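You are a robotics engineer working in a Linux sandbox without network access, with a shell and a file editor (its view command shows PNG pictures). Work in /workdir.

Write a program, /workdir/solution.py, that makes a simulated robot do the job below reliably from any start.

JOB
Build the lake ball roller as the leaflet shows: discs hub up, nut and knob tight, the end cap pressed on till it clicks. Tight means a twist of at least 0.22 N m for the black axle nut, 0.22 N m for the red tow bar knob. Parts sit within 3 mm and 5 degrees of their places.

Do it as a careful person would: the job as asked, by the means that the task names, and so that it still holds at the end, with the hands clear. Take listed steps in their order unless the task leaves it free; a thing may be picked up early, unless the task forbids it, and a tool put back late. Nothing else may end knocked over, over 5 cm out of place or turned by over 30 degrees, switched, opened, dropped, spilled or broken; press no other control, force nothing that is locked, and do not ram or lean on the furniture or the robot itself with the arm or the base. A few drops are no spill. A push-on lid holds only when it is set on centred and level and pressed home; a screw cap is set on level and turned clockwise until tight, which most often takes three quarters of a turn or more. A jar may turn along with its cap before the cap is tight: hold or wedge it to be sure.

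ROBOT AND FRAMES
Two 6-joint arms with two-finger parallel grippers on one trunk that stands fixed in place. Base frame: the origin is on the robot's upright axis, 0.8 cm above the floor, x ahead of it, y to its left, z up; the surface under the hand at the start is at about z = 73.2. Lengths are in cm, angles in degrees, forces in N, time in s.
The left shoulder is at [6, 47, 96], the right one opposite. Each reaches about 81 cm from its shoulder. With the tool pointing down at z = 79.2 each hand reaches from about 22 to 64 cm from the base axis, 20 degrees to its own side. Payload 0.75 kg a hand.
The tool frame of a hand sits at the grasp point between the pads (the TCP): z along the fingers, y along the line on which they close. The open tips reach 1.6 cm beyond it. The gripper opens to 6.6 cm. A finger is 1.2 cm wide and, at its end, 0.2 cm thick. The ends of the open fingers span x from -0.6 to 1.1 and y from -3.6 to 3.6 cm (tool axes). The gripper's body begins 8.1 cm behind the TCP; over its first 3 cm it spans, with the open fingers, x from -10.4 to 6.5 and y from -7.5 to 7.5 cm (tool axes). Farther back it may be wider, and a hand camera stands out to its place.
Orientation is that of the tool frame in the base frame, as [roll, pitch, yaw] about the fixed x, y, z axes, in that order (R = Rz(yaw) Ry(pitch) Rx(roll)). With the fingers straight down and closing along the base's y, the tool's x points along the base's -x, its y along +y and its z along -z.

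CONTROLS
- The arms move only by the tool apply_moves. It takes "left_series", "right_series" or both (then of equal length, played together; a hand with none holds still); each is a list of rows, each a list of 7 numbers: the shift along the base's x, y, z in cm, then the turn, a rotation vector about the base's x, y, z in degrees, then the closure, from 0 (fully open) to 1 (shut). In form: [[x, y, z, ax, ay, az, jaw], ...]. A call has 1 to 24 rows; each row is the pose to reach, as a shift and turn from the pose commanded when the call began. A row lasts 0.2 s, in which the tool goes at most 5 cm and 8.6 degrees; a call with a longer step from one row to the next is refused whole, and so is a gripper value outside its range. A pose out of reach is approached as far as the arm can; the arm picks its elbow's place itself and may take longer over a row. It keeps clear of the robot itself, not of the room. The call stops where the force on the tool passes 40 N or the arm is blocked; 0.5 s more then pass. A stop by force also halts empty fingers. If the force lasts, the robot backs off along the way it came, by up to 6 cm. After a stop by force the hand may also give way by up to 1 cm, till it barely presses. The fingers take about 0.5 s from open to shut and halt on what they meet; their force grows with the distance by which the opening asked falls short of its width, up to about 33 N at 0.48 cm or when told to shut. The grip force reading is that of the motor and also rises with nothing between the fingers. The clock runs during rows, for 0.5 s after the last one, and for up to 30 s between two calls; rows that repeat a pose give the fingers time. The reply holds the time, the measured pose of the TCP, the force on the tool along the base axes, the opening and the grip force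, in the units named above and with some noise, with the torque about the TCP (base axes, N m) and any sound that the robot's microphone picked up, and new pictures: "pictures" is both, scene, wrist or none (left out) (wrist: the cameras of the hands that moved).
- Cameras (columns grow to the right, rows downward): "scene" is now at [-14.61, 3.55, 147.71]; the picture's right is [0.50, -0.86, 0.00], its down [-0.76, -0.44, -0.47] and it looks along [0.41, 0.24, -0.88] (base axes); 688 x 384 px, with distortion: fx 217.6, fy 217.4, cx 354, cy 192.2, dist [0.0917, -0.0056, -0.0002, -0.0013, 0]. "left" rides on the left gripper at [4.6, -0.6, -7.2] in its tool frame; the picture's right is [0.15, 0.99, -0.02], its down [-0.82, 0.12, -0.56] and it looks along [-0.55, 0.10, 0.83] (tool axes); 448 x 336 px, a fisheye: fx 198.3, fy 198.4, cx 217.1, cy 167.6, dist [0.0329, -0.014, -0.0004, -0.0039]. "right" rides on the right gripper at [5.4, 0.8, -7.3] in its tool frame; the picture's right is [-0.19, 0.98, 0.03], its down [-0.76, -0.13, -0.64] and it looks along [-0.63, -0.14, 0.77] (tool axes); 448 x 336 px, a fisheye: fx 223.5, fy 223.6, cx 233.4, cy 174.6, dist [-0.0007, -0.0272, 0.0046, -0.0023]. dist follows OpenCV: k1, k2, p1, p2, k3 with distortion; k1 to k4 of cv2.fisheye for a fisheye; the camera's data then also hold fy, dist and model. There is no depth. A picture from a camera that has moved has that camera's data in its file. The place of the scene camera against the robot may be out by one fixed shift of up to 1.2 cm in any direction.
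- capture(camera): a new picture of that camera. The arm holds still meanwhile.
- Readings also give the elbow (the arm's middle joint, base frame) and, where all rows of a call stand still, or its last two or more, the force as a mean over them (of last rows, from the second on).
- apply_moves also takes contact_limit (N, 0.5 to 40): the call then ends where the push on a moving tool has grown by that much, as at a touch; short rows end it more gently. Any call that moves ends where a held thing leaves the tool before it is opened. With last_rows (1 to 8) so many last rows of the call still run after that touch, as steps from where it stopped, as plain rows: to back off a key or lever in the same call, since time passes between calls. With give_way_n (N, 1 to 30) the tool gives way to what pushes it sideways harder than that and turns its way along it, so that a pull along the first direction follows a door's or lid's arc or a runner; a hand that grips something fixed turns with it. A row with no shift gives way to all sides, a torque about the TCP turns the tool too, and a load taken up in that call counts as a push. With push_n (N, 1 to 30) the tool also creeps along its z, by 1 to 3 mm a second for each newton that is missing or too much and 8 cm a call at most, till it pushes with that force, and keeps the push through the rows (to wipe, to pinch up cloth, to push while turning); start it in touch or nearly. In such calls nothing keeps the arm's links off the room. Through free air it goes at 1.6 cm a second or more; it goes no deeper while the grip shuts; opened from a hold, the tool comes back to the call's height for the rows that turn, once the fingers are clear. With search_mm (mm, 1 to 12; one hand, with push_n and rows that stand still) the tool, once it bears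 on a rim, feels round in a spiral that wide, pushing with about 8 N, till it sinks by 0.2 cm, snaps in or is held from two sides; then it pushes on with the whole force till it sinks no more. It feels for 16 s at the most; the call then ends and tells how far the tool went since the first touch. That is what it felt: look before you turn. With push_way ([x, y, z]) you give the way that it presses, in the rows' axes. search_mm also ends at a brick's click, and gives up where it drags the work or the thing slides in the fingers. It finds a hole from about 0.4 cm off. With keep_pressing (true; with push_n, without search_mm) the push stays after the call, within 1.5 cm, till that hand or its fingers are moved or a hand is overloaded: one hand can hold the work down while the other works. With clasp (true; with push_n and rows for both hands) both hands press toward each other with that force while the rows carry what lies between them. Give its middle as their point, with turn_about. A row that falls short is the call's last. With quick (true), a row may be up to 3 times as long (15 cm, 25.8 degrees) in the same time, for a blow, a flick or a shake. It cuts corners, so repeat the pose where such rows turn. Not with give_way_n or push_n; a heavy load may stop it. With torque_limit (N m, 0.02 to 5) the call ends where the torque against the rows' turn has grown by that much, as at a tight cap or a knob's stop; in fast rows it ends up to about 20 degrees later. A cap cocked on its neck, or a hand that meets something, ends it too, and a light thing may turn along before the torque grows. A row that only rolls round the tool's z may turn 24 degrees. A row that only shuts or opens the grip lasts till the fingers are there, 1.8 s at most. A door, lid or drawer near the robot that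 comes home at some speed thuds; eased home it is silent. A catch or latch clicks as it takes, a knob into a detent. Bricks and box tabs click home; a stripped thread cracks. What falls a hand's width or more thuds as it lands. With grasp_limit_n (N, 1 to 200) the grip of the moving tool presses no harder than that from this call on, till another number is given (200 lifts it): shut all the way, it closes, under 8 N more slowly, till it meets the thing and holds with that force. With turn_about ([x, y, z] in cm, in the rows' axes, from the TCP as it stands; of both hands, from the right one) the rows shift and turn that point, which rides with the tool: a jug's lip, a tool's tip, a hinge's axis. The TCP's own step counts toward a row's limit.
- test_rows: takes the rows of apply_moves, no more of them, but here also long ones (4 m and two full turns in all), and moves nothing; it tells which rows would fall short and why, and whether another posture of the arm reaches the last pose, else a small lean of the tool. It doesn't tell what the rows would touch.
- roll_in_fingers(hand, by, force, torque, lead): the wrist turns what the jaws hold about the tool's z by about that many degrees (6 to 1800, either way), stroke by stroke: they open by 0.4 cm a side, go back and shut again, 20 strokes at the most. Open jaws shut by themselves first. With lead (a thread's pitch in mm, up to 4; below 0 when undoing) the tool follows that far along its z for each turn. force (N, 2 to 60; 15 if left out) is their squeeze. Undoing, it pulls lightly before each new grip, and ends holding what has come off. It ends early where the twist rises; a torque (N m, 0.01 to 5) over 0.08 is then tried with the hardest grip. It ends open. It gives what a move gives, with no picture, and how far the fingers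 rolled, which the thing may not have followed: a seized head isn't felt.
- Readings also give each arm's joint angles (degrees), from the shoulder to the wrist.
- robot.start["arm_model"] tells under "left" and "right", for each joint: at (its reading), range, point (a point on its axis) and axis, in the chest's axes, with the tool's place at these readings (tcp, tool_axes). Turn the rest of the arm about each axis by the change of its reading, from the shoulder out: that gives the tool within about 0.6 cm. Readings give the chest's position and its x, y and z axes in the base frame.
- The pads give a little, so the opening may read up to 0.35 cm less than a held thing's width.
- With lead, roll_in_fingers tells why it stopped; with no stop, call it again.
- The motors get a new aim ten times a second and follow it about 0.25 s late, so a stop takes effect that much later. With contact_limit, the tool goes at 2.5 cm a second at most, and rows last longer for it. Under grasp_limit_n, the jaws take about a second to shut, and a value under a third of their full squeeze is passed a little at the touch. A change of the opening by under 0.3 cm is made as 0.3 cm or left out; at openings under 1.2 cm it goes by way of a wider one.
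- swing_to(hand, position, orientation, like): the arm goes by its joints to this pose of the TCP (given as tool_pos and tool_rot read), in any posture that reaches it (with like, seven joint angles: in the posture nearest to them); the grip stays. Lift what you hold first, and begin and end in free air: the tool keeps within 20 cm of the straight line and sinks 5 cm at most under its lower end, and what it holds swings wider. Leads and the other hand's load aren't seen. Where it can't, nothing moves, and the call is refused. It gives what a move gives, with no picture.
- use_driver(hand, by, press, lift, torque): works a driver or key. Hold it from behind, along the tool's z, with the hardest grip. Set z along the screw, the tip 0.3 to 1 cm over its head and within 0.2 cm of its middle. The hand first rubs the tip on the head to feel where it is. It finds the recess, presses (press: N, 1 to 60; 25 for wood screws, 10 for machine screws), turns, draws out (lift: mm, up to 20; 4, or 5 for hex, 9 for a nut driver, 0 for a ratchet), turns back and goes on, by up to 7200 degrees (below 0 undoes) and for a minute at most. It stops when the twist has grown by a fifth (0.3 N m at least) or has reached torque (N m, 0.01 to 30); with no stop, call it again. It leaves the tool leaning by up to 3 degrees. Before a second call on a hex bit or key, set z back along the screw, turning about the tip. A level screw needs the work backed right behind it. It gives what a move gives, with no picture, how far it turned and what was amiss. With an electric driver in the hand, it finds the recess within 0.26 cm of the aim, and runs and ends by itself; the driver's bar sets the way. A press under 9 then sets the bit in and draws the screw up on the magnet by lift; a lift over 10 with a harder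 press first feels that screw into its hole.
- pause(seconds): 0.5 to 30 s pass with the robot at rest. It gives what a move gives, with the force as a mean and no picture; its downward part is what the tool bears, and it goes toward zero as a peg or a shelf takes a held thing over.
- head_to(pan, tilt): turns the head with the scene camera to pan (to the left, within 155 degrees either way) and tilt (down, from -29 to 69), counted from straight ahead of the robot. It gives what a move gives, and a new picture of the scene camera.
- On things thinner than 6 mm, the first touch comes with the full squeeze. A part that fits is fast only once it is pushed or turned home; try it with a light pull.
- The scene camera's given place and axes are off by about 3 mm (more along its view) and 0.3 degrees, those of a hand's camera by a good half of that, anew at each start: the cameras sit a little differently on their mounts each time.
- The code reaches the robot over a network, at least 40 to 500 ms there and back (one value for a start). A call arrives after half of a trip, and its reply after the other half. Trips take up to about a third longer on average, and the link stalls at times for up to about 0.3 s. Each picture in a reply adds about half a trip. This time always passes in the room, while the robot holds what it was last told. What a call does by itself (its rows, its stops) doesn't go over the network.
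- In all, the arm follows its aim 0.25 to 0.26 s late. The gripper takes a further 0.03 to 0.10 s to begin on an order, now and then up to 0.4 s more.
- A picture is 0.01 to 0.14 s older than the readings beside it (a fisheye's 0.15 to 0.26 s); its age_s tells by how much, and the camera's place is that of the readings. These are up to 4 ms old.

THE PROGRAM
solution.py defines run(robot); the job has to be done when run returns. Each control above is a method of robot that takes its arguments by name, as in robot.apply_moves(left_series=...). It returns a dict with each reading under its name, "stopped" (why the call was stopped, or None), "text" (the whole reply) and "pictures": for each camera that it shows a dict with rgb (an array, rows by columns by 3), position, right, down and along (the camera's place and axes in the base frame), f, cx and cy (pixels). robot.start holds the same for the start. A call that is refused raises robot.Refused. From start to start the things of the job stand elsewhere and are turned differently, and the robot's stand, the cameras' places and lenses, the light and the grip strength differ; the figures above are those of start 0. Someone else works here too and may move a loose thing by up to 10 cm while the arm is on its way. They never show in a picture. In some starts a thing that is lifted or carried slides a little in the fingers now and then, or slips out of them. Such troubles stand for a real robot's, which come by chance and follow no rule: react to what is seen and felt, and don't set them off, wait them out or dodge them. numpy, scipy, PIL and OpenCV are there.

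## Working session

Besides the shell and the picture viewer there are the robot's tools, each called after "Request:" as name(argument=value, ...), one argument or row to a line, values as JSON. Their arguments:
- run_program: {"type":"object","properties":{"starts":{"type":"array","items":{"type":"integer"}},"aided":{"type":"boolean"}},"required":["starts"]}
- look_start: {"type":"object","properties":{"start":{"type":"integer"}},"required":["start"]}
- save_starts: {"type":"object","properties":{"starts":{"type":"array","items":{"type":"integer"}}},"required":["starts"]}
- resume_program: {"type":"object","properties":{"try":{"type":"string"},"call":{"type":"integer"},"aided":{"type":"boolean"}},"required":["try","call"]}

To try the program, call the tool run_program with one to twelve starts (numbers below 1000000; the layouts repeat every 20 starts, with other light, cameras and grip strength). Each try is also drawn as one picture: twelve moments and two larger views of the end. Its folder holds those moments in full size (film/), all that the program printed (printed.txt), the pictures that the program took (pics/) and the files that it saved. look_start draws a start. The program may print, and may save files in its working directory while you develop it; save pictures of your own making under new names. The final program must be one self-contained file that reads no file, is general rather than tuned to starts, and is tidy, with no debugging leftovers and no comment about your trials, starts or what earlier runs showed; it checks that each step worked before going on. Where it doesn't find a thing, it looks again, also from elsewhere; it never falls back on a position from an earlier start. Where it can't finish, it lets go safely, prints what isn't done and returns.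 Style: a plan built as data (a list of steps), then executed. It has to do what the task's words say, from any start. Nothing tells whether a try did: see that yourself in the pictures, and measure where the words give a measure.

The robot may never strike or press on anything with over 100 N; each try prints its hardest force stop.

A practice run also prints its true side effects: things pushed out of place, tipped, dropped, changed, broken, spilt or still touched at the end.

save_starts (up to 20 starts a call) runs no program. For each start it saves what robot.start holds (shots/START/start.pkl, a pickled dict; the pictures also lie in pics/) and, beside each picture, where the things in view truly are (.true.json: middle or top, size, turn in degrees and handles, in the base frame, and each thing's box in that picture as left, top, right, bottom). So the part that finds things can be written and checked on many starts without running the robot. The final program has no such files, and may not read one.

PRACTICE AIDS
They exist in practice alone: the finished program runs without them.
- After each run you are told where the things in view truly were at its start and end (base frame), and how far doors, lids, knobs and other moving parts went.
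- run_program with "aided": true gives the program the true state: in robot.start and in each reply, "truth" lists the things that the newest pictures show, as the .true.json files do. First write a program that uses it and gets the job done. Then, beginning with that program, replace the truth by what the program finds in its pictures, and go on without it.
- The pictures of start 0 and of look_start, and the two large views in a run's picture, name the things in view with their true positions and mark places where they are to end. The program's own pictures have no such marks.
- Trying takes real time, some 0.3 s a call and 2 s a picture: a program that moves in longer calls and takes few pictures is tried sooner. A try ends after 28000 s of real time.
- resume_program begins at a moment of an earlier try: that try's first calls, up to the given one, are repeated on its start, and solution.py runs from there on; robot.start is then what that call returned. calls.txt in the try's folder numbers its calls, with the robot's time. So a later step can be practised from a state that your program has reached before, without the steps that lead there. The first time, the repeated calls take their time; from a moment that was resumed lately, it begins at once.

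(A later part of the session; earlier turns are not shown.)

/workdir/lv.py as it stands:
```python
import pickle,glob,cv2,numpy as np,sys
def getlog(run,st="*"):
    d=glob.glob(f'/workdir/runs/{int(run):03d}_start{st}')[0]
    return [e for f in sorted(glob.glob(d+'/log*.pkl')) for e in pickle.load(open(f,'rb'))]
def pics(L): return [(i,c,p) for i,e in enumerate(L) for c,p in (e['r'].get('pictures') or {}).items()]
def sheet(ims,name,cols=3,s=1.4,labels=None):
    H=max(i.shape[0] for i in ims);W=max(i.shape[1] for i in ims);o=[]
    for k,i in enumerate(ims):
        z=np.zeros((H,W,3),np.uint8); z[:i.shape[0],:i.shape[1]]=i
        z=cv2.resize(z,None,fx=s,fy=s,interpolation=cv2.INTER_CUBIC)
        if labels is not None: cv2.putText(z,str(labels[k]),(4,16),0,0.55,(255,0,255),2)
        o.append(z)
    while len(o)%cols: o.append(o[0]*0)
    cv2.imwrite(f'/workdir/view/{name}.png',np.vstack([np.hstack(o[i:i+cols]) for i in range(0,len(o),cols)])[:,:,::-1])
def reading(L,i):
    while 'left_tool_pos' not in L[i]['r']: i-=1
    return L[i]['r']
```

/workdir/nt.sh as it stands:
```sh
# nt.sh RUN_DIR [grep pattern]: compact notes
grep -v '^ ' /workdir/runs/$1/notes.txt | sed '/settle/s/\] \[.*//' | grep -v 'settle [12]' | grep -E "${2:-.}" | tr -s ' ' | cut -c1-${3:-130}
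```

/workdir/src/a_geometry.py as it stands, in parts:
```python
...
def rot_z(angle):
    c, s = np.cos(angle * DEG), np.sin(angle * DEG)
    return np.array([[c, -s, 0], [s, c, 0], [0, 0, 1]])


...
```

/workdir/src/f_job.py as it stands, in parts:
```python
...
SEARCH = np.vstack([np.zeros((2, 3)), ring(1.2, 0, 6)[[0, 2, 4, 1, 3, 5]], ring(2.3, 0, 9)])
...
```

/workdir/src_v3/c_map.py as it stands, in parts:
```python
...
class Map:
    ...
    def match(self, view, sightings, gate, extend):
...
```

Request:
run_program(
  starts=[64,45,84,81,82,90,71,72],
  aided=true,
)

```text
start 64: the program ran to its end; ended at 2105 s after 747 calls; force stops 0; side effects: none; picture: runs/025_start64/film.png
truly, at the start (base frame, cm): white bush middle [41.8, -27.6, 74.9], turned -149.0 degrees; orange disc middle [51.3, 67.9, 75.1], turned 13.0 degrees; black spacer middle [55.0, -12.7, 75.6], turned 82.0 degrees; green disc middle [69.2, 61.6, 75.1], turned -103.0 degrees; black spacer middle [51.5, 31.5, 75.6], turned -93.0 degrees; green disc middle [54.8, 41.6, 75.1], turned 171.0 degrees; black spacer middle [57.6, 2.4, 75.6], turned -9.0 degrees; green disc middle [71.0, -17.4, 75.1], turned -55.0 degrees; black spacer middle [39.4, 9.8, 75.6], turned 118.0 degrees; orange disc middle [70.7, 37.5, 75.1], turned 159.0 degrees; white bush middle [51.3, 14.0, 74.9], turned 14.0 degrees; grey sleeve middle [48.9, -2.7, 80.1], turned 160.0 degrees; yellow rope bobbin middle [40.3, -7.4, 75.5], turned 136.0 degrees; grey sleeve middle [46.6, -10.1, 80.1], turned -47.0 degrees; side bar middle [44.5, 26.3, 76.3], turned 82.0 degrees; black axle nut middle [51.8, -32.4, 75.3], turned -162.0 degrees
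truly, at the end (base frame, cm): orange disc middle [60.6, 24.0, 77.1], turned -89.0 degrees; green disc middle [60.6, 24.1, 81.4], turned -157.0 degrees; black spacer middle [60.5, 24.0, 83.6], turned 44.0 degrees; green disc middle [60.6, 24.0, 85.8], turned -61.0 degrees; green disc middle [60.7, 23.9, 90.1], turned -48.0 degrees; orange disc middle [60.6, 24.0, 94.4], turned -145.0 degrees; grey sleeve middle [59.7, 14.8, 79.9], turned 164.0 degrees; yellow rope bobbin middle [59.7, 14.9, 85.9], turned -104.0 degrees; grey sleeve middle [59.6, 14.9, 91.9], turned -31.0 degrees; side bar middle [60.0, 19.5, 97.2], turned 84.0 degrees; black axle nut middle [60.6, 24.0, 98.6], turned 164.0 degrees; red tow bar knob middle [59.6, 14.8, 98.6], turned -26.0 degrees; blue end cap middle [60.6, 24.0, 100.7], turned 144.0 degrees
The roller is built.

start 45: the program ran to its end; ended at 2202 s after 724 calls; force stops 0; side effects: none; picture: runs/025_start45/film.png
truly, at the start (base frame, cm): white bush middle [37.5, 19.5, 74.0], turned -57.0 degrees; orange disc middle [68.9, -16.0, 74.2], turned -96.0 degrees; black spacer middle [27.0, 30.1, 74.7], turned -64.0 degrees; green disc middle [37.5, 28.3, 74.2], turned -83.0 degrees; black spacer middle [30.5, -9.6, 74.7], turned -123.0 degrees; green disc middle [46.1, 45.5, 74.2], turned 65.0 degrees; black spacer middle [46.2, -30.5, 74.7], turned -90.0 degrees; green disc middle [32.5, 46.0, 74.2], turned 112.0 degrees; black spacer middle [45.4, -5.2, 74.7], turned 28.0 degrees; orange disc middle [57.9, 19.9, 74.2], turned -171.0 degrees; white bush middle [63.1, 3.8, 74.0], turned 2.0 degrees; grey sleeve middle [50.9, -30.6, 79.2], turned -55.0 degrees; yellow rope bobbin middle [42.3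, -8.7, 74.6], turned 32.0 degrees; grey sleeve middle [54.2, -34.3, 79.2], turned -139.0 degrees; side bar middle [29.2, 14.2, 75.4], turned -88.0 degrees; black axle nut middle [34.2, -37.8, 74.4], turned 95.0 degrees
truly, at the end (base frame, cm): white bush middle [48.9, 12.6, 95.0], turned 29.0 degrees; orange disc middle [49.0, 12.7, 93.5], turned -77.0 degrees; green disc middle [49.0, 12.7, 84.9], turned 177.0 degrees; green disc middle [48.9, 12.6, 80.5], turned -36.0 degrees; green disc middle [48.9, 12.7, 89.2], turned 0.0 degrees; orange disc middle [49.0, 12.6, 76.2], turned 147.0 degrees; grey sleeve middle [50.1, 3.5, 79.0], turned 17.0 degrees; yellow rope bobbin middle [50.1, 3.5, 85.0], turned 42.0 degrees; grey sleeve middle [50.0, 3.5, 91.0], turned 4.0 degrees; side bar middle [49.6, 8.0, 96.3], turned 97.0 degrees; black axle nut middle [34.2, -37.8, 74.4], turned 95.0 degrees; red tow bar knob middle [50.0, 3.5, 97.7], turned 17.0 degrees; blue end cap middle [39.4, -18.6, 74.2], turned 155.0 degrees
screw on red tow bar knob (tow bar): the red tow bar knob is not seen in its place
screw on red tow bar knob (tow bar): the red tow bar knob is not seen in its place
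screw on red tow bar knob (tow bar): the red tow bar knob is not seen in its place
screw on red tow bar knob (tow bar): the red tow bar knob is not seen in its place
Stopped because the red tow bar knob is not seen in its place. Not done: screw on red tow bar knob (tow bar); screw on black axle nut (axle)

start 84: the program ran to its end; ended at 1996 s after 744 calls; force stops 1, the hardest at 40 N; side effects: none; picture: runs/025_start84/film.png
truly, at the start (base frame, cm): white bush middle [41.8, -27.6, 74.9], turned -149.0 degrees; orange disc middle [51.3, 67.9, 75.1], turned 13.0 degrees; black spacer middle [55.0, -12.7, 75.6], turned 82.0 degrees; green disc middle [69.2, 61.6, 75.1], turned -103.0 degrees; black spacer middle [51.5, 31.5, 75.6], turned -93.0 degrees; green disc middle [54.8, 41.6, 75.1], turned 171.0 degrees; black spacer middle [57.6, 2.5, 75.6], turned -9.0 degrees; green disc middle [71.0, -17.3, 75.1], turned -55.0 degrees; black spacer middle [39.4, 9.8, 75.6], turned 118.0 degrees; orange disc middle [70.7, 37.5, 75.1], turned 159.0 degrees; white bush middle [51.3, 14.1, 74.9], turned 14.0 degrees; grey sleeve middle [48.9, -2.7, 80.1], turned 160.0 degrees; yellow rope bobbin middle [40.3, -7.4, 75.5], turned 136.0 degrees; grey sleeve middle [46.6, -10.1, 80.1], turned -47.0 degrees; side bar middle [44.5, 26.4, 76.3], turned 82.0 degrees; black axle nut middle [51.8, -32.4, 75.3], turned -162.0 degrees
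truly, at the end (base frame, cm): orange disc middle [60.6, 24.0, 77.1], turned -82.0 degrees; green disc middle [60.5, 24.0, 81.4], turned -157.0 degrees; green disc middle [60.5, 24.1, 85.8], turned -73.0 degrees; green disc middle [60.6, 24.0, 90.1], turned -56.0 degrees; orange disc middle [60.6, 24.1, 94.4], turned -145.0 degrees; grey sleeve middle [59.7, 14.8, 79.9], turned 163.0 degrees; yellow rope bobbin middle [59.7, 14.8, 85.9], turned -128.0 degrees; grey sleeve middle [59.7, 14.8, 91.9], turned -25.0 degrees; side bar middle [60.0, 19.5, 97.2], turned 84.0 degrees; black axle nut middle [60.6, 24.0, 98.6], turned 170.0 degrees; red tow bar knob middle [59.6, 14.9, 98.6], turned -12.0 degrees; blue end cap middle [60.6, 24.0, 100.7], turned 131.0 degrees
The roller is built.

start 81: the program ran to its end; ended at 1879 s after 645 calls; force stops 0; side effects: none; picture: runs/025_start81/film.png
truly, at the start (base frame, cm): white bush middle [38.5, 7.5, 74.2], turned 26.0 degrees; orange disc middle [40.6, 56.4, 74.4], turned -177.0 degrees; black spacer middle [34.7, -7.2, 74.9], turned 73.0 degrees; green disc middle [29.9, 35.2, 74.4], turned 31.0 degrees; black spacer middle [27.3, -4.9, 74.9], turned 151.0 degrees; green disc middle [51.1, 33.1, 74.4], turned -165.0 degrees; black spacer middle [61.3, -19.7, 74.9], turned 171.0 degrees; green disc middle [54.9, 8.2, 74.4], turned 21.0 degrees; black spacer middle [29.5, 22.2, 74.9], turned 93.0 degrees; orange disc middle [22.7, 54.8, 74.4], turned 177.0 degrees; white bush middle [36.5, 16.4, 74.2], turned -54.0 degrees; grey sleeve middle [42.3, -15.5, 79.4], turned 58.0 degrees; yellow rope bobbin middle [53.8, -4.4, 74.8], turned 149.0 degrees; grey sleeve middle [43.2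, -19.0, 79.4], turned -13.0 degrees; side bar middle [25.8, 11.2, 75.6], turned 101.0 degrees; black axle nut middle [33.1, -14.6, 74.6], turned -156.0 degrees
truly, at the end (base frame, cm): orange disc middle [42.1, 20.8, 76.4], turned 58.0 degrees; green disc middle [42.1, 20.7, 80.8], turned -66.0 degrees; green disc middle [42.0, 20.7, 89.4], turned -111.0 degrees; green disc middle [42.0, 20.7, 85.1], turned -68.0 degrees; orange disc middle [42.0, 20.8, 93.8], turned 3.0 degrees; grey sleeve middle [43.1, 11.7, 79.2], turned -178.0 degrees; yellow rope bobbin middle [43.1, 11.7, 85.2], turned -141.0 degrees; grey sleeve middle [43.1, 11.7, 91.2], turned 102.0 degrees; side bar middle [42.6, 16.1, 96.5], turned -84.0 degrees; black axle nut middle [42.1, 20.8, 97.9], turned -88.0 degrees; red tow bar knob middle [43.0, 11.6, 97.9], turned -83.0 degrees; blue end cap middle [42.1, 20.8, 100.0], turned -3.0 degrees
thread green disc (axle): the green disc slipped out of the fingers
The roller is built.

start 82: the program ran to its end; ended at 1992 s after 627 calls; force stops 0; side effects: none; picture: runs/025_start82/film.png
truly, at the start (base frame, cm): white bush middle [45.3, 0.3, 74.7], turned 167.0 degrees; orange disc middle [29.6, 38.1, 74.9], turned -175.0 degrees; black spacer middle [52.7, -14.6, 75.4], turned -157.0 degrees; green disc middle [45.6, 55.9, 74.9], turned -26.0 degrees; black spacer middle [46.5, -8.5, 75.4], turned 117.0 degrees; green disc middle [52.9, 12.2, 74.9], turned 180.0 degrees; black spacer middle [56.2, -0.4, 75.4], turned 118.0 degrees; green disc middle [27.7, 62.3, 74.9], turned -47.0 degrees; black spacer middle [31.1, 25.6, 75.4], turned 61.0 degrees; orange disc middle [47.8, 40.1, 74.9], turned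 -29.0 degrees; white bush middle [33.1, 12.9, 74.7], turned -27.0 degrees; grey sleeve middle [33.3, -13.8, 79.9], turned -70.0 degrees; yellow rope bobbin middle [35.9, -31.6, 75.3], turned 179.0 degrees; grey sleeve middle [33.1, -18.4, 79.9], turned 95.0 degrees; side bar middle [27.3, 16.3, 76.1], turned 111.0 degrees; black axle nut middle [23.3, 0.4, 75.1], turned 156.0 degrees
truly, at the end (base frame, cm): orange disc middle [43.3, 24.3, 94.3], turned -9.0 degrees; green disc middle [43.4, 24.2, 85.6], turned -105.0 degrees; green disc middle [43.3, 24.2, 81.3], turned 47.0 degrees; green disc middle [43.3, 24.3, 89.9], turned -166.0 degrees; orange disc middle [43.3, 24.3, 76.9], turned -76.0 degrees; grey sleeve middle [43.5, 15.0, 79.7], turned 60.0 degrees; yellow rope bobbin middle [43.4, 15.0, 85.7], turned -20.0 degrees; grey sleeve middle [43.5, 15.1, 91.7], turned 167.0 degrees; side bar middle [43.4, 19.6, 97.0], turned -90.0 degrees; black axle nut middle [43.3, 24.3, 98.4], turned -83.0 degrees; red tow bar knob middle [43.4, 15.1, 98.4], turned 38.0 degrees; blue end cap middle [43.3, 24.3, 100.5], turned 135.0 degrees
The roller is built.

start 90: the program ran to its end; ended at 2808 s after 790 calls; force stops 4, the hardest at 44 N; side effects: none; picture: runs/025_start90/film.png
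truly, at the start (base frame, cm): white bush middle [23.9, -4.8, 74.6], turned -1.0 degrees; orange disc middle [48.8, -4.9, 74.8], turned 110.0 degrees; black spacer middle [31.8, 18.4, 75.3], turned 40.0 degrees; green disc middle [56.1, 14.4, 74.8], turned 91.0 degrees; black spacer middle [54.7, -22.3, 75.3], turned 147.0 degrees; green disc middle [42.9, 37.3, 74.8], turned 13.0 degrees; black spacer middle [40.3, -1.8, 75.3], turned 172.0 degrees; green disc middle [30.7, 65.9, 74.8], turned 131.0 degrees; black spacer middle [66.5, -15.8, 75.3], turned 77.0 degrees; orange disc middle [24.1, 30.6, 74.8], turned -170.0 degrees; white bush middle [30.6, -0.8, 74.6], turned 20.0 degrees; grey sleeve middle [42.2, -20.4, 79.8], turned -144.0 degrees; yellow rope bobbin middle [24.6, -25.3, 75.2], turned 8.0 degrees; grey sleeve middle [44.1, -23.0, 79.8], turned -23.0 degrees; side bar middle [25.1, 12.3, 76.0], turned -93.0 degrees; black axle nut middle [50.5, -15.2, 75.0], turned -120.0 degrees
truly, at the end (base frame, cm): orange disc middle [42.2, 18.3, 94.2], turned 134.0 degrees; black spacer middle [42.2, 18.2, 83.3], turned -50.0 degrees; green disc middle [42.2, 18.3, 85.5], turned -115.0 degrees; black spacer middle [42.2, 18.2, 87.7], turned -65.0 degrees; green disc middle [42.2, 18.3, 81.2], turned -40.0 degrees; green disc middle [42.2, 18.2, 89.8], turned -54.0 degrees; orange disc middle [42.2, 18.3, 76.8], turned -5.0 degrees; grey sleeve middle [43.0, 9.0, 91.6], turned -24.0 degrees; yellow rope bobbin middle [43.0, 9.2, 85.6], turned 98.0 degrees; grey sleeve middle [43.0, 9.2, 79.6], turned 102.0 degrees; side bar middle [42.7, 13.7, 96.9], turned 95.0 degrees; red tow bar knob middle [43.1, 9.1, 98.3], turned 148.0 degrees; blue end cap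 middle [63.7, -8.7, 74.8], turned -111.0 degrees
bridge side bar (axle): the left arm was stopped: stopped in row 9 (left hand): the force on the tool passed its limit at 40 N (the readings are from after the stop); the commanded pose is now the measured one
bridge side bar (axle): the left arm was stopped: stopped in row 8 (left hand): the force on the tool passed its limit at 40 N (the readings are from after the stop); the commanded pose is now the measured one
bridge side bar (axle): the side bar jams
screw on black axle nut (axle): the black axle nut slipped out of the fingers
screw on black axle nut (axle): no black axle nut is found
screw on black axle nut (axle): no black axle nut is found
screw on black axle nut (axle): no black axle nut is found
Stopped because no black axle nut is found. Not done: screw on black axle nut (axle); press on blue end cap (axle)

start 71: the program ran to its end; ended at 1748 s after 621 calls; force stops 0; side effects: none; picture: runs/025_start71/film.png
truly, at the start (base frame, cm): white bush middle [39.2, -16.4, 74.3], turned -103.0 degrees; orange disc middle [58.2, 73.6, 74.5], turned -82.0 degrees; black spacer middle [44.3, -8.8, 75.0], turned 81.0 degrees; green disc middle [30.3, 43.5, 74.5], turned -105.0 degrees; black spacer middle [56.8, 3.8, 75.0], turned 155.0 degrees; green disc middle [61.5, 25.4, 74.5], turned -96.0 degrees; black spacer middle [36.8, 9.1, 75.0], turned -121.0 degrees; green disc middle [53.8, 47.4, 74.5], turned -121.0 degrees; black spacer middle [38.7, 19.4, 75.0], turned 26.0 degrees; orange disc middle [37.2, 60.9, 74.5], turned -66.0 degrees; white bush middle [37.0, 33.7, 74.3], turned -94.0 degrees; grey sleeve middle [34.6, -3.9, 79.5], turned 77.0 degrees; yellow rope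 bobbin middle [51.3, -22.2, 74.9], turned 166.0 degrees; grey sleeve middle [36.3, -9.1, 79.5], turned -131.0 degrees; side bar middle [31.2, 21.1, 75.7], turned 53.0 degrees; black axle nut middle [24.9, 25.6, 74.7], turned 145.0 degrees
truly, at the end (base frame, cm): orange disc middle [47.1, 30.1, 93.8], turned -55.0 degrees; green disc middle [47.0, 30.1, 80.8], turned 75.0 degrees; green disc middle [47.0, 30.2, 89.5], turned 4.0 degrees; green disc middle [46.9, 30.2, 85.2], turned -57.0 degrees; orange disc middle [46.9, 30.1, 76.5], turned -157.0 degrees; grey sleeve middle [47.0, 21.0, 79.3], turned -143.0 degrees; yellow rope bobbin middle [47.0, 20.9, 85.3], turned 85.0 degrees; grey sleeve middle [47.0, 20.9, 91.3], turned -112.0 degrees; side bar middle [47.0, 25.5, 96.6], turned -90.0 degrees; black axle nut middle [47.0, 30.2, 98.0], turned -11.0 degrees; red tow bar knob middle [46.9, 21.0, 98.0], turned 173.0 degrees; blue end cap middle [47.0, 30.2, 100.1], turned -37.0 degrees
The roller is built.

start 72: the program ran to its end; ended at 2126 s after 685 calls; force stops 0; side effects: none; picture: runs/025_start72/film.png
truly, at the start (base frame, cm): white bush middle [42.1, -5.4, 73.7], turned 145.0 degrees; orange disc middle [28.8, 41.3, 73.9], turned 123.0 degrees; black spacer middle [30.6, 4.1, 74.4], turned 109.0 degrees; green disc middle [55.5, 9.8, 73.9], turned -118.0 degrees; black spacer middle [48.8, -20.1, 74.4], turned 144.0 degrees; green disc middle [39.9, 59.6, 73.9], turned -136.0 degrees; black spacer middle [52.1, -9.5, 74.4], turned 116.0 degrees; green disc middle [25.5, 55.3, 73.9], turned -60.0 degrees; black spacer middle [28.2, -18.5, 74.4], turned 166.0 degrees; orange disc middle [52.7, 44.1,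 73.9], turned -154.0 degrees; white bush middle [26.5, -4.4, 73.7], turned 73.0 degrees; grey sleeve middle [33.8, -7.0, 78.9], turned -169.0 degrees; yellow rope bobbin middle [38.0, 18.9, 74.3], turned -175.0 degrees; grey sleeve middle [36.8, -10.9, 78.9], turned 4.0 degrees; side bar middle [31.4, 15.4, 75.1], turned 89.0 degrees; black axle nut middle [36.7, -19.8, 74.1], turned -170.0 degrees
truly, at the end (base frame, cm): orange disc middle [44.1, 23.9, 75.9], turned 19.0 degrees; green disc middle [44.1, 24.0, 88.9], turned -132.0 degrees; black spacer middle [44.1, 23.9, 82.4], turned 163.0 degrees; green disc middle [44.1, 24.0, 80.3], turned 144.0 degrees; green disc middle [44.0, 24.0, 84.6], turned 172.0 degrees; orange disc middle [44.1, 23.9, 93.3], turned -94.0 degrees; grey sleeve middle [44.9, 14.8, 78.7], turned -81.0 degrees; yellow rope bobbin middle [44.9, 14.8, 84.7], turned -155.0 degrees; grey sleeve middle [44.9, 14.8, 90.7], turned 30.0 degrees; side bar middle [44.6, 19.3, 96.0], turned -85.0 degrees; black axle nut middle [44.1, 23.9, 97.4], turned 160.0 degrees; red tow bar knob middle [44.9, 14.8, 97.4], turned -142.0 degrees; blue end cap middle [44.1, 23.9, 99.5], turned 132.0 degrees
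screw on black axle nut (axle): the black axle nut jams
screw on black axle nut (axle): the black axle nut jams
The roller is built.
```

```bash
cd /workdir; sh nt.sh 025_start45 'shows red|stroke|TROUB|inspect red' 130 | tail -22; echo; sh nt.sh 025_start90 . 130 | awk '/bridge/{f=1} /screw on red/{f=0} f' | head -70
```

```text
412 inspect red tow bar knob [41.38 -3.99 73.52] 0.99
417 inspect red tow bar knob [41.38 -4.05 73.51] 0.85
444 inspect red tow bar knob [49.94 3.31 97.54] 1.00
445 shows red tow bar knob 0.28 1.00
448 shows red tow bar knob 0.38 0.63
448 stroke [173.59 -43. 160. 100. ]
611 shows red tow bar knob 0.35 1.00
614 shows red tow bar knob 0.26 0.72
634 TROUBLE the red tow bar knob is not seen in its place
635 shows red tow bar knob 0.28 1.00
638 shows red tow bar knob 0.38 1.00
638 stroke [184.27 -36. 160. 100. ]
650 shows red tow bar knob 0.31 1.00
653 shows red tow bar knob 0.32 1.00
673 TROUBLE the red tow bar knob is not seen in its place
674 shows red tow bar knob 0.29 1.00
677 shows red tow bar knob 0.26 1.00
697 TROUBLE the red tow bar knob is not seen in its place
698 shows red tow bar knob 0.26 1.00
701 shows red tow bar knob 0.25 1.00
721 TROUBLE the red tow bar knob is not seen in its place

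389 ===== bridge side bar (axle)
392 tip [-0.06 0.08 0. ] 0.78548074
392 tip [-0.08 0.02 0. ] 0.6650206
392 pick left side bar [24.82 12.32] [270.56 111.46 43.5 1.12 24. ]
394 inspect side bar [24.86 12.31 75.3 ] 0.94
395 down [-0.02 -0.08 0.17]
396 grip 3.95
396 inspect side bar [24.79 12.3 75.33] 0.95
399 regard [ 0.03 -0.01 -0.05] 0.92 0.00
400 put [36. 39.5 73.79] [36.11 39.5 74.07] [ 89.3 195.97 1.02]
402 pick left side bar [36.11 39.5 ] [ 8.17 -163.29 35. 3.84 0. ]
403 inspect side bar [36.13 39.44 73.78] 0.99
404 down [ 0.33 -0.1 0.42]
405 settle 0 [0.03 0.13 0.4 
408 STOP stopped in row 9 (left hand): the force on the tool passed its limit at 40 N (the readings are from after the stop); the 
409 TROUBLE the left arm was stopped: stopped in row 9 (left hand): the force on the tool passed its limit at 40 N (the readings a
412 tip [-0.02 -0.02 0. ] 0.7992945
412 tip [0.04 0.02 0. ] 0.66778845
412 pick left side bar [36.12 39.44] [ 164.83 -163.29 35. 3.84 0. ]
414 inspect side bar [36.12 39.42 73.77] 1.00
415 down [ 0.48 -0.01 0.42]
416 settle 0 [ 0.33 -0.02 0.39
419 STOP stopped in row 8 (left hand): the force on the tool passed its limit at 40 N (the readings are from after the stop); the 
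420 TROUBLE the left arm was stopped: stopped in row 8 (left hand): the force on the tool passed its limit at 40 N (the readings a
423 tip [-0.02 0. 0. ] 0.79341805
423 tip [-0.04 0. 0. ] 0.6909473
423 pick left side bar [36.12 39.43] [182.18 16.71 -15. 5.67 0. ]
426 inspect side bar [36.04 39.3 73.82] 0.84
427 down [0.1 0.06 0.24]
428 settle 0 [0.27 0.1 0.23
430 grip 3.92
433 put [31.5 63.5 73.85] [31.62 63.59 74.01] [41.45 62.94 5.68]
435 pick left side bar [31.62 63.59] [ 16.17 -117.49 35. 3.84 0. ]
437 inspect side bar [31.74 63.7 73.81] 0.93
438 down [0.07 0.14 0.36]
439 settle 0 [0.08 0.06 0.39
442 settle 3 [ 0.01 -0. 0.34
443 grip 3.92
443 inspect side bar [31.78 63.77 73.74] 0.99
444 approach [ 21.09 275.33 0. 22.5 35.14]
446 regard [-0.01 -0.01 -0.01] 0.95 0.00
448 settle 0 [ 0.08 0.16 -0.47
451 settle 3 [ 0.01 -0.14 -0.07
452 past 26.60 0 [-0.03 -0.19 -0.05] [ 0.3 -0.7 7.1]
453 lower [ 0.01 -0.05 0.26] [ 3.6 -0.4 13.3 0.19 0.15 -0.23]
455 swayed [ 0.07 -0.14 1.02] [ 6. -2.2 4.7 -0.22 0.04 -0.07] ([42.7, 13.5, 99.6], 95.0, 14, '')
456 STOP stopped in row 4 (left hand): the force on the tool changed by as much as was asked; the commanded pose now lies on the r
458 STOP stopped in row 5 (left hand): the force on the tool changed by as much as was asked; the commanded pose now lies on the r
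459 lower [ 0.04 -0.23 2.43] [ 0.6 -1.3 3.6 0.08 0.17 -0.1 ]
459 TROUBLE the side bar jams
462 regard [-0.48 0.26 -0.03] 0.38 0.00
463 put [31.5 63.5 73.85] [31.62 63.62 74.08] [ 43.19 242.94 3.83]
467 tip [0. 0.04 0. ] 0.78431594
467 tip [0. 0.02 0. ] 0.6825429
467 pick left side bar [31.62 63.62] [ 21.53 -116.98 35. 3.84 0. ]
469 inspect side bar [31.6 63.52 73.8 ] 0.93
470 down [0.05 0.07 0.39]
471 settle 0 [0.13 0.03 0.38
474 settle 3 [0.01 0.05 0.33
475 STOP stopped in row 1 (left hand): the force on the tool passed its limit at 44 N (the readings are from after the stop); the 
476 grip 4.41
477 inspect side bar [31.58 63.55 73.79] 0.99
478 approach [ 21.09 275.32 0. 22.5 35.24]
480 regard [ 0.11 0.02 -0.57] 0.89 0.00
482 past 26.60 0 [ 0.15 0.01 -0.34] [ 0.8 -0.8 2.5]
483 lower [ 0.1 0.05 -0.08] [ 1.7 -0.8 4.3 0.19 0.16 -0.08]
485 swayed [ 0.1 -0. -0.37] [ 9.6 -5.7 0.2 0.07 0.17 -0.18] ([42.7, 13.7, 98.1], 95.0, 1, '')
486 lower [ 0.04 -0.02 0.07] [ 1.5 0.5 6. 0.09 0.14 -0.17]
491 inspect side bar [42.29 13.68 96.4 ] 0.90
```

```bash
cd /workdir && sh nt.sh 025_start72 . 130 | awk '/screw on black/{f=1} /stroke/{f=0} f' | head -50; echo; sh nt.sh 025_start84 . 150 | grep -B3 -A3 'passed its'; echo; sh nt.sh 025_start90 . 130 | awk '/screw on black/{f=1} f' | head -24
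```

```text
503 ===== screw on black axle nut (axle)
504 tip [ 0.12 -0.12 0. ] 0.8484439
507 pick right black axle nut [ 36.32 -19.62] [152.82 130.24 35. 5.79 0. ]
509 inspect black axle nut [ 36.36 -19.62 73.18] 0.89
510 down [0.05 0.1 0.02]
511 grip 2.97
511 inspect black axle nut [ 36.37 -19.58 73.14] 0.70
513 regard [-0. -0.03 0.02] 0.65 0.00
514 put [46.5 -4. 73.19] [46.66 -3.84 73.27] [184.59 98.46 5.79]
518 pick left black axle nut [46.66 -3.84] [ 42.85 338.2 35. 4.95 0. ]
521 inspect black axle nut [46.48 -3.68 73.11] 0.93
522 down [ 0.04 0.07 -0.1 ]
523 grip 2.97
523 inspect black axle nut [46.53 -3.76 73.05] 0.72
524 approach [24.18 0. 0. 24.05 35.11]
525 regard [-0.05 0.03 -0.09] 0.78 0.00
527 past 26.60 0 [-0.01 0.11 0.28] [-1.1 1.2 6.4]
528 STOP stopped in row 8 (left hand): the force on the tool changed by as much as was asked; the commanded pose now lies on the r
530 lower [ 0.17 -0.04 1.29] [-8.3 1.8 19.6 0.16 -0.23 0.14]
530 TROUBLE the black axle nut jams
533 regard [ 0.03 -0.02 0.05] 0.68 0.00
534 put [33. 60.5 73.19] [33.14 60.59 73.1 ] [ 34.91 116.58 5.78]
538 tip [0.02 0. 0. ] 0.81575197
538 pick left black axle nut [33.14 60.59] [ 17.28 477.17 35. 5.79 0. ]
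540 inspect black axle nut [33.24 60.35 73.11] 0.91
541 down [0.17 0.07 0.02]
542 grip 2.97
542 inspect black axle nut [33.43 60.36 73.05] 0.70
543 approach [24.07 0. 0. 24.05 35.21]
545 regard [-0.01 -0.01 -0.03] 0.72 0.00
547 past 26.60 0 [ 0.03 -0.05 0.3 ] [-2.7 -0.6 11.2]
548 STOP stopped in row 9 (left hand): the force on the tool changed by as much as was asked; the commanded pose now lies on the r
550 lower [0.09 0.01 0.97] [-9.3 3.4 18.7 0.07 -0.1 0.19]
550 TROUBLE the black axle nut jams
553 regard [-0. -0.02 0.02] 0.67 0.00
554 put [33. 60.5 73.19] [33.16 60.59 73.12] [ 35. 116.58 5.77]
558 tip [-0.06 0.02 0. ] 0.80099195
558 pick left black axle nut [33.16 60.59] [ 17.26 476.59 35. 5.79 0. ]
560 inspect black axle nut [33.17 60.36 73.11] 0.89
561 down [ 0.17 -0.04 0.09]
562 grip 2.97
562 inspect black axle nut [33.48 60.43 73.03] 0.65
563 approach [22.2 0. 0. 24.05 34.71]
565 regard [ 0. 0.06 -0.03] 0.70 0.00
567 settle 0 [ 0.07 0.03 -0.07
569 past 26.60 0 [-0.01 -0.02 0.08] [-0.2 0.3 4.3]
570 lower [-0.06 -0.01 0.11] [-2.3 -2.6 8.9 0.05 0.31 0.12]
572 inspect black axle nut [43.61 24. 97.13] 0.99
573 shows black axle nut 0.39 1.00

325 down [-0.01 -0.21 0.25]
326 settle 0 [ 0.44 -0.29 0.46
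329 settle 3 [ 0.18 -0.1 0.25
330 STOP stopped in row 1 (left hand): the force on the tool passed its limit at 40 N (the readings are from after the stop); the commanded pose is no
331 grip 4.59
332 inspect yellow bobbin [39.55 -7.53 74.19] 1.00
333 approach [95.4 10. 0. 20.1 35.75]

606 ===== screw on black axle nut (axle)
607 tip [-0.04 0.48 0. ] 0.6548086
610 pick right black axle nut [ 50.28 -15.1 ] [158.34 119.92 35. 5.79 0. ]
612 inspect black axle nut [ 50.28 -15.08 73.84] 0.88
613 down [0.7 0.37 0.57]
614 inspect black axle nut [ 50.27 -15.09 73.81] 0.78
616 inspect black axle nut [ 50.28 -15.09 73.8 ] 0.86
618 pick right black axle nut [ 50.26 -15.1 ] [171.11 359.61 35. 5.79 0. ]
620 inspect black axle nut [ 50.23 -15.15 73.85] 0.89
621 down [0.24 0.18 0.33]
622 settle 0 [0.15 0.06 0.14
625 grip 2.94
625 inspect black axle nut [ 50.22 -14.91 73.82] 0.70
627 regard [ 0.02 0. -0.03] 0.71 0.00
628 put [39. -8.5 73.85] [39.04 -8.39 73.85] [186.28 -29.28 3.7 ]
632 pick left black axle nut [39.04 -8.39] [ 44.25 330.61 35. 3.76 0. ]
635 inspect black axle nut [39.07 -8.33 73.82] 0.90
636 down [ 0.02 0.03 -0.15]
637 grip 2.97
637 inspect black axle nut [39.04 -8.44 73.8 ] 0.78
638 approach [ 32.17 350. 0. 24.05 35.05]
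639 regard [ 0.04 -0. 0. ] 0.72 0.00
641 settle 0 [ 0.03 -0.06 0.02
644 settle 3 [ 0.1 -0. 0.06
```

```bash
cd /workdir && export OMP_NUM_THREADS=1 && sh nt.sh 025_start90 . 130 | awk '$1>=644 && $1<=670' | head -14; cat > tmp_b.py <<'EOF'
import re,glob,collections,numpy as np
R=collections.defaultdict(list)
for f in sorted(glob.glob('runs/02[2-9]*/notes.txt')):
    kind=None
    for l in open(f):
        if '=====' in l: kind=l.split('(')[0].split()[-1]
        m=re.match(r'\d+ past (\S+) (\d+) \[(.*?)\] \[(.*?)\]',l)
        if m: R[kind,m[1]!='22.50'].append(float(m[3].split()[2]))
for k,v in sorted(R.items()): print(k,len(v),np.histogram(v,np.r_[-1,np.arange(-0.2,0.85,0.1),2])[0])
print(np.arange(-0.2,0.85,0.1).round(1))
T=collections.defaultdict(list)
for f in sorted(glob.glob('runs/02[3-9]*/notes.txt')):
    first=0
    for l in open(f):
        if '=====' in l: kind=l.split('(')[0].split()[-1]; first=1
        m=re.match(r'(\d+) tip \[(.*?)\] (\S+)',l)
        if m and first and kind in('nut','knob'): first=0; T[kind].append((round(float(np.linalg.norm(list(map(float,m[2].split())))),2),round(float(m[3]),2),f[5:8]+f[14:17].strip('/'),m[1]))
for k,v in T.items(): print(k,sorted(v)[::-1][:12],len(v))
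EOF
python3 tmp_b.py; cat > tmp_c.py <<'EOF'
from dev import *
L=getlog(25,90); a=L[607]['r']['pictures']['left']['rgb']; b=L[639]['r']['pictures']['left']['rgb']
L=getlog(25,72); c=L[504]['r']['pictures']['left']['rgb']; d=L[545]['r']['pictures']['left']['rgb']
sheet([x[70:270,110:330] for x in (a,b,c,d)],'a',4,2)
EOF
rm -f view/a.png; python3 tmp_c.py
```

```text
644 settle 3 [ 0.1 -0. 0.06
645 past 26.60 0 [0.18 0.02 0.4 ] [ 1. -2.7 11.6]
646 regard [ 0.01 -0.02 0.03] 0.75 0.00
647 settle 0 [ 0.07 -0.01 0.03
650 settle 3 [ 0.05 -0.03 -0.06
651 past 26.60 1 [ 0.17 -0.12 0.41] [ 2.2 -3.6 12.3]
652 regard [-0.03 0.01 -0. ] 0.75 0.00
653 settle 0 [ 0.05 -0.02 0.06
656 past 26.60 2 [0.21 0.02 0.41] [ 1.6 -1.7 8.5]
657 regard [-0.26 0.01 -0.53] 0.61 0.00
658 settle 0 [-0.02 0.04 0.02
659 past 26.60 3 [0.11 0.01 0.06] [ 0.8 -1.6 5. ]
661 STOP stopped in row 7 (left hand): the held thing left the tool; the commanded pose is now the measured one
662 TROUBLE the black axle nut slipped out of the fingers
('bar', True) 40 [ 4  1 15 14  2  1  0  0  0  0  0  3]
('bobbin', False) 35 [2 2 6 8 7 2 0 0 1 3 4 0]
('bobbin', True) 27 [6 5 8 5 1 2 0 0 0 0 0 0]
('bush', False) 67 [ 1  0 22 28  9  1  0  1  2  2  1  0]
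('bush', True) 61 [ 2  5 26 24  2  1  0  0  0  0  0  0]
('cap', True) 23 [1 6 9 4 1 0 0 1 0 1 0 0]
('disc', False) 165 [ 1 10 52 69 20  2  0  0  7  4  0  0]
('disc', True) 156 [11 12 44 71 14  3  1  0  0  0  0  0]
('knob', True) 65 [ 2  3  4 11  4  1  4 16 18  2  0  0]
('nut', True) 60 [ 1  2  5  9  2  4 26  9  2  0  0  0]
('sleeve', False) 168 [ 8  7 10 16  8  8  4  2 15 58 25  7]
('sleeve', True) 61 [ 5  7 22 21  3  1  1  1  0  0  0  0]
('spacer', False) 145 [ 4  7 49 56  6  1  1  0 14  7  0  0]
('spacer', True) 123 [ 2  4 46 59 12  0  0  0  0  0  0  0]
[-0.2 -0.1  0.   0.1  0.2  0.3  0.4  0.5  0.6  0.7  0.8]
knob [(0.16, 0.84, '02360', '368'), (0.14, 0.85, '02368', '429'), (0.13, 0.67, '02582', '367'), (0.12, 0.82, '02359', '451'), (0.12, 0.64, '02369', '401'), (0.1, 0.83, '02343', '366'), (0.09, 0.78, '02572', '376'), (0.08, 0.77, '02590', '492'), (0.07, 0.62, '02362', '372'), (0.06, 0.84, '02370', '389'), (0.06, 0.62, '02367', '404'), (0.06, 0.56, '02545', '410')] 17
nut [(0.48, 0.65, '02590', '607'), (0.21, 0.71, '02343', '485'), (0.19, 0.75, '02360', '542'), (0.17, 0.85, '02572', '504'), (0.14, 0.67, '02369', '505'), (0.12, 0.93, '02584', '580'), (0.12, 0.58, '02367', '525'), (0.1, 0.68, '02581', '521'), (0.09, 0.85, '02366', '434'), (0.07, 0.93, '02582', '503'), (0.07, 0.71, '02571', '496'), (0.04, 0.86, '02564', '585')] 13
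```

View /workdir/view/a.png

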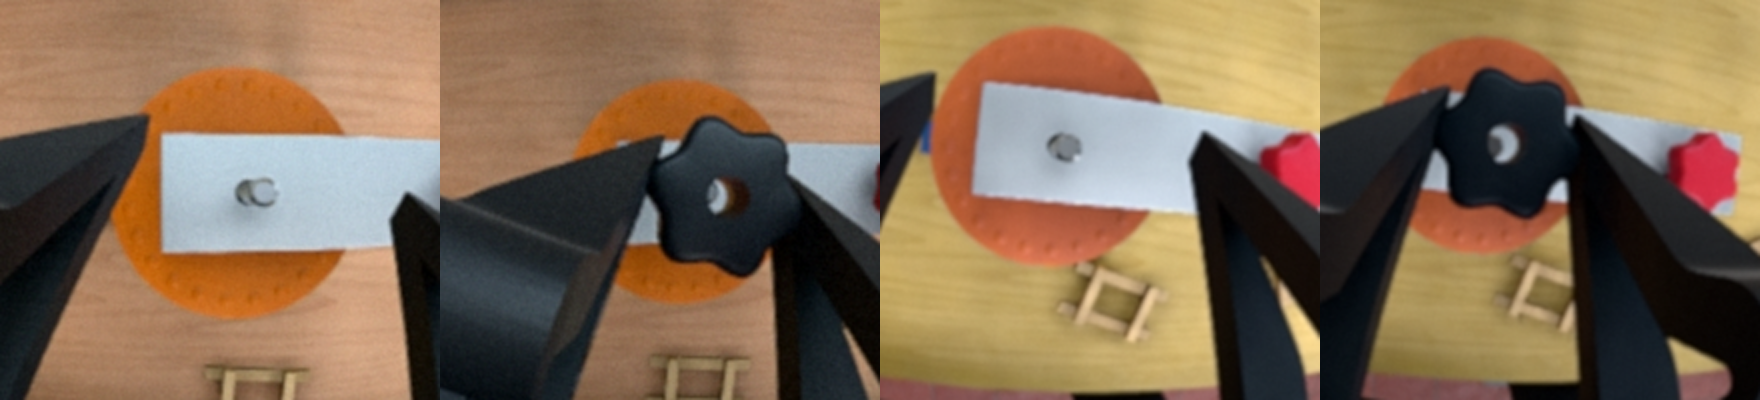

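```bash
cd /workdir && export OMP_NUM_THREADS=1 && cat > t_nut.py <<'EOF'
from dev import *
def v(s): return np.array(s.split(),float)
for f in sorted(g for r in sys.argv[1:] for g in glob.glob(f'runs/0{r}*/notes.txt')):
    kind=None; o=[]
    for l in open(f):
        if '=====' in l: kind=l.split('(')[0].split()[-1]
        if kind not in('nut','knob'): continue
        m=re.match(r'\d+ approach \[(.*?)\]',l)
        if m: az=v(m[1])[1]
        m=re.match(r'\d+ past (\S+) (\d+) \[(.*?)\]',l)
        if m: a=int(m[2]); p=(SEARCH[a]*0.1+v(m[3]))@rot_z(az)
        m=re.match(r'\d+ lower \[(.*?)\]',l)
        if m: o.append(f'{kind} n={a} aside {(SEARCH[a]*0.1@rot_z(az))[:2]} at {p} low {(v(m[1])@rot_z(az))}')
    if o: print(f[5:16],re.sub(' +',' ',' | '.join(o)))
EOF
python3 t_nut.py 23 25
```

```text
023_start43 knob n=1 aside [0. 0.] at [-0.01 -0.02 -0.16] low [ 0. -0.02 0.27] | nut n=2 aside [ 0.12 -0.02] at [0.24 0.02 0.31] low [0.13 0.09 0.94] | nut n=4 aside [-0.08 -0.09] at [-0.02 -0.04 -0.05] low [0.01 0.01 0.21]
023_start59 knob n=3 aside [-0.06 0.1 ] at [-0.01 0.06 0.01] low [-0.04 0.07 0.17] | nut n=0 aside [0. 0.] at [0.03 0.04 0.01] low [-0.02 0.01 0.14]
023_start60 knob n=1 aside [0. 0.] at [-0.05 -0.03 0.04] low [-0.03 0.03 0.22] | nut n=1 aside [0. 0.] at [-0.01 0.09 0.06] low [0.03 0.05 0.17]
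023_start62 knob n=0 aside [0. 0.] at [ 0.01 -0.03 0.05] low [ 0.05 -0.08 0.19]
023_start66 knob n=0 aside [0. 0.] at [0.01 0.05 0.08] low [0.01 0. 0.19] | nut n=1 aside [0. 0.] at [ 0.05 -0.06 0.25] low [-0.02 0. 0.07]
023_start67 knob n=4 aside [-0.08 -0.09] at [-0. 0.04 -0.05] low [-0.03 -0. 0.23] | nut n=0 aside [0. 0.] at [-0.04 -0.06 -0.06] low [-0.02 0.03 0.19]
023_start69 knob n=1 aside [0. 0.] at [0.01 0.02 0.14] low [0.05 0.07 0.14] | nut n=12 aside [-0.2 0.12] at [-0.24 0.02 -0.03] low [-0.07 -0.05 0.11]
023_start70 knob n=0 aside [0. 0.] at [0.01 0.05 0.05] low [ 0.05 -0. 0.19]
025_start45 knob n=3 aside [-0.09 0.08] at [-0.03 -0.06 -0.21] low [-0.01 -0.06 0.22]
025_start64 knob n=4 aside [-0.04 -0.11] at [-0.05 -0.01 -0.22] low [-0.02 -0.01 0.21] | nut n=4 aside [-0.08 -0.09] at [-0.02 0.01 -0.14] low [0.03 0.04 0.12]
025_start71 knob n=0 aside [0. 0.] at [-0.04 -0.02 0.02] low [-0.02 -0.03 0.21] | nut n=0 aside [0. 0.] at [-0.02 -0.08 0.07] low [ 0.08 -0. 0.13]
025_start72 knob n=3 aside [-0.08 0.09] at [-0.13 0.01 0.02] low [-0.05 -0.01 0.13] | nut n=0 aside [0. 0.] at [-0.01 0.11 0.28] low [ 0.17 -0.04 1.29] | nut n=0 aside [0. 0.] at [ 0.03 -0.05 0.3 ] low [0.09 0.01 0.97] | nut n=0 aside [0. 0.] at [-0.01 -0.02 0.08] low [-0.06 -0.01 0.11]
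025_start81 knob n=0 aside [0. 0.] at [ 0.02 -0.04 0.16] low [ 0.1 -0.04 0.49] | nut n=0 aside [0. 0.] at [0. 0.04 0.08] low [0.03 0.06 0.19]
025_start82 knob n=4 aside [-0.04 -0.11] at [-0.01 -0.09 -0.08] low [-0.03 -0.07 0.19] | nut n=0 aside [0. 0.] at [0.02 0. 0.08] low [ 0.01 -0.02 0.22]
025_start84 knob n=0 aside [0. 0.] at [ 0. 0.01 -0.18] low [0. 0.02 0.26] | nut n=3 aside [-0.04 0.11] at [-0.08 0.06 -0.12] low [ 0.01 -0.01 0.15]
025_start90 knob n=0 aside [0. 0.] at [ 0.03 -0.03 0.18] low [0.01 0.01 0.2 ]
```

```bash
cd /workdir && export OMP_NUM_THREADS=1 && cat > t_drift.py <<'EOF'
from dev import *
import collections
def v(s): return np.array(s.split(),float)
R=collections.defaultdict(list)
for f in sorted(g for r in sys.argv[1:] for g in glob.glob(f'runs/0{r}*/notes.txt')):
    kind=None; s=None; az=0
    for l in open(f):
        if '=====' in l: kind=l.split('(')[0].split()[-1]
        m=re.match(r'\d+ approach \[(.*?)\]',l)
        if m: az=v(m[1])[1]
        m=re.match(r'(\d+) settle (\d) \[(.*?)\]',l)
        if m: s=(int(m[1]),int(m[2]),v(m[3])@rot_z(az))
        m=re.match(r'(\d+) past (\S+) (\d+) \[(.*?)\]',l)
        if m:
            p=v(m[4])@rot_z(az); g='nut' if kind in('nut','knob') else kind if kind in ('sleeve','bar','cap') else 'other'
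            if s and s[0]==int(m[1])-1: R[g,m[2]!='22.50',bool(p[2]<0.25),'settled'].append(np.r_[s[2],p,p-s[2],s[1]])
            else: R[g,m[2]!='22.50',bool(p[2]<0.25),'direct'].append(p)
for k,a in sorted(R.items()):
    if len(a)>4: print(k,len(a),np.mean(a,0),np.std(a,0))
EOF
python3 t_drift.py 22 23 25 | tr -s ' '
```

```text
('bar', True, True, 'direct') 20 [-0.01 0. -0.02] [0.05 0.05 0.12]
('bar', True, True, 'settled') 17 [ 0.01 0. -0.01 0. 0.02 -0.04 -0.01 0.02 -0.03 1.88] [0.05 0.03 0.06 0.05 0.05 0.14 0.05 0.05 0.15 0.68]
('cap', True, True, 'direct') 5 [ 0.03 -0.01 -0.01] [0.05 0.04 0.04]
('cap', True, True, 'settled') 16 [-0.02 0. 0.02 0.03 -0.04 -0.08 0.05 -0.04 -0.1 2.19] [0.03 0.04 0.08 0.05 0.03 0.1 0.07 0.04 0.13 1.07]
('nut', True, False, 'direct') 8 [ 0.13 -0.01 0.4 ] [0.11 0.09 0.09]
('nut', True, False, 'settled') 71 [ 0. 0. -0.01 0.17 0.01 0.44 0.17 0.01 0.46 1.93] [0.04 0.04 0.08 0.09 0.07 0.08 0.1 0.08 0.11 1.05]
('nut', True, True, 'direct') 5 [0.01 0. 0.06] [0.02 0.05 0.08]
('nut', True, True, 'settled') 41 [ 0.01 -0. 0. 0.01 -0. 0. 0. -0. -0. 1.73] [0.05 0.04 0.07 0.05 0.07 0.13 0.08 0.08 0.15 1.1 ]
('other', False, False, 'direct') 6 [ 0.23 -0.05 0.63] [0.09 0.12 0.07]
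('other', False, False, 'settled') 41 [ 0.01 -0. -0.01 0.2 -0.02 0.6 0.19 -0.01 0.61 1.68] [0.05 0.06 0.1 0.1 0.12 0.07 0.1 0.12 0.09 1.14]
('other', False, True, 'direct') 104 [ 0.01 -0.01 0.01] [0.05 0.06 0.08]
('other', False, True, 'settled') 261 [-0. -0. -0.02 0. -0.01 0.01 0. -0.01 0.02 1.28] [0.03 0.04 0.07 0.05 0.06 0.11 0.06 0.07 0.14 1.11]
('other', True, True, 'direct') 308 [ 0.01 0. -0.01] [0.06 0.08 0.1 ]
('other', True, True, 'settled') 56 [ 0. -0.01 -0.04 0.02 0. -0.06 0.02 0.01 -0.02 0.38] [0.07 0.06 0.09 0.07 0.09 0.24 0.09 0.12 0.28 0.55]
('sleeve', False, False, 'direct') 13 [ 0.21 -0.09 0.62] [0.18 0.08 0.38]
('sleeve', False, False, 'settled') 101 [-0. -0. 0.01 0.25 -0.07 0.67 0.25 -0.07 0.66 1.78] [0.04 0.04 0.09 0.18 0.08 0.12 0.19 0.08 0.13 1.03]
('sleeve', False, True, 'direct') 7 [ 0.02 -0. -0.04] [0.03 0.06 0.21]
('sleeve', False, True, 'settled') 47 [-0. -0.01 -0.03 0.01 -0.02 -0.01 0.01 -0.01 0.01 1.72] [0.04 0.03 0.09 0.06 0.05 0.16 0.07 0.06 0.21 0.96]
('sleeve', True, True, 'direct') 44 [-0. 0.02 -0.03] [0.06 0.07 0.1 ]
('sleeve', True, True, 'settled') 15 [-0. -0.01 -0.01 0.01 0.02 -0.04 0.01 0.03 -0.03 0.6 ] [0.06 0.05 0.12 0.08 0.09 0.1 0.09 0.12 0.18 0.88]
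```

```bash
cd /workdir && export OMP_NUM_THREADS=1 && cat > t_slide.py <<'EOF'
import re,glob,sys,numpy as np
for f in sorted(g for r in sys.argv[1:] for g in glob.glob(f'runs/0{r}*/notes.txt')):
    o=[]; prev=''; n=0
    for l in open(f):
        m=re.match(r'\d+ pick \w+ (.*?) \[',l)
        if m: kind=m[1].split()[-1]; n+=1
        m=re.match(r'(\d+) regard \[(.*?)\] (\S+)',l)
        if m:
            d=np.array(m[2].split(),float)
            if np.linalg.norm(d)>.28 or float(m[3])<.5: o.append(f'{m[1]} {kind} after {prev} {np.hypot(*d[:2]):.1f},{d[2]:.1f} s{m[3]}')
        if 'slipped' in l: o.append('OUT '+kind)
        if l[0]!=' ': prev=l.split()[1]
    if o: print(f[5:17],n,'; '.join(o))
EOF
python3 t_slide.py 23 25
```

```text
023_start43/ 25 311 bobbin after approach 0.5,0.0 s0.91; 325 sleeve after approach 0.1,-0.5 s0.97; 354 bar after approach 0.2,-0.3 s0.85
023_start59/ 30 OUT disc
023_start60/ 22 194 disc after approach 0.3,-0.1 s0.82; 216 spacer after inspect 0.0,-0.3 s0.85; 357 bar after approach 0.2,-0.5 s0.92
023_start64/ 14 51 disc after past 0.3,0.0 s0.76; 83 disc after approach 0.1,-0.3 s0.81
023_start68/ 42 32 bar after inspect 0.1,-0.5 s0.85; OUT knob; 319 bobbin after approach 0.4,-1.4 s0.51; 321 bobbin after TROUBLE 0.3,-0.9 s0.42
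023_start69/ 26 OUT disc; OUT disc; 408 knob after approach 0.1,-0.4 s0.85
025_start81/ 24 OUT disc
025_start90/ 35 462 bar after TROUBLE 0.5,-0.0 s0.38; 480 bar after approach 0.1,-0.6 s0.89; 657 nut after past 0.3,-0.5 s0.61; OUT nut
```

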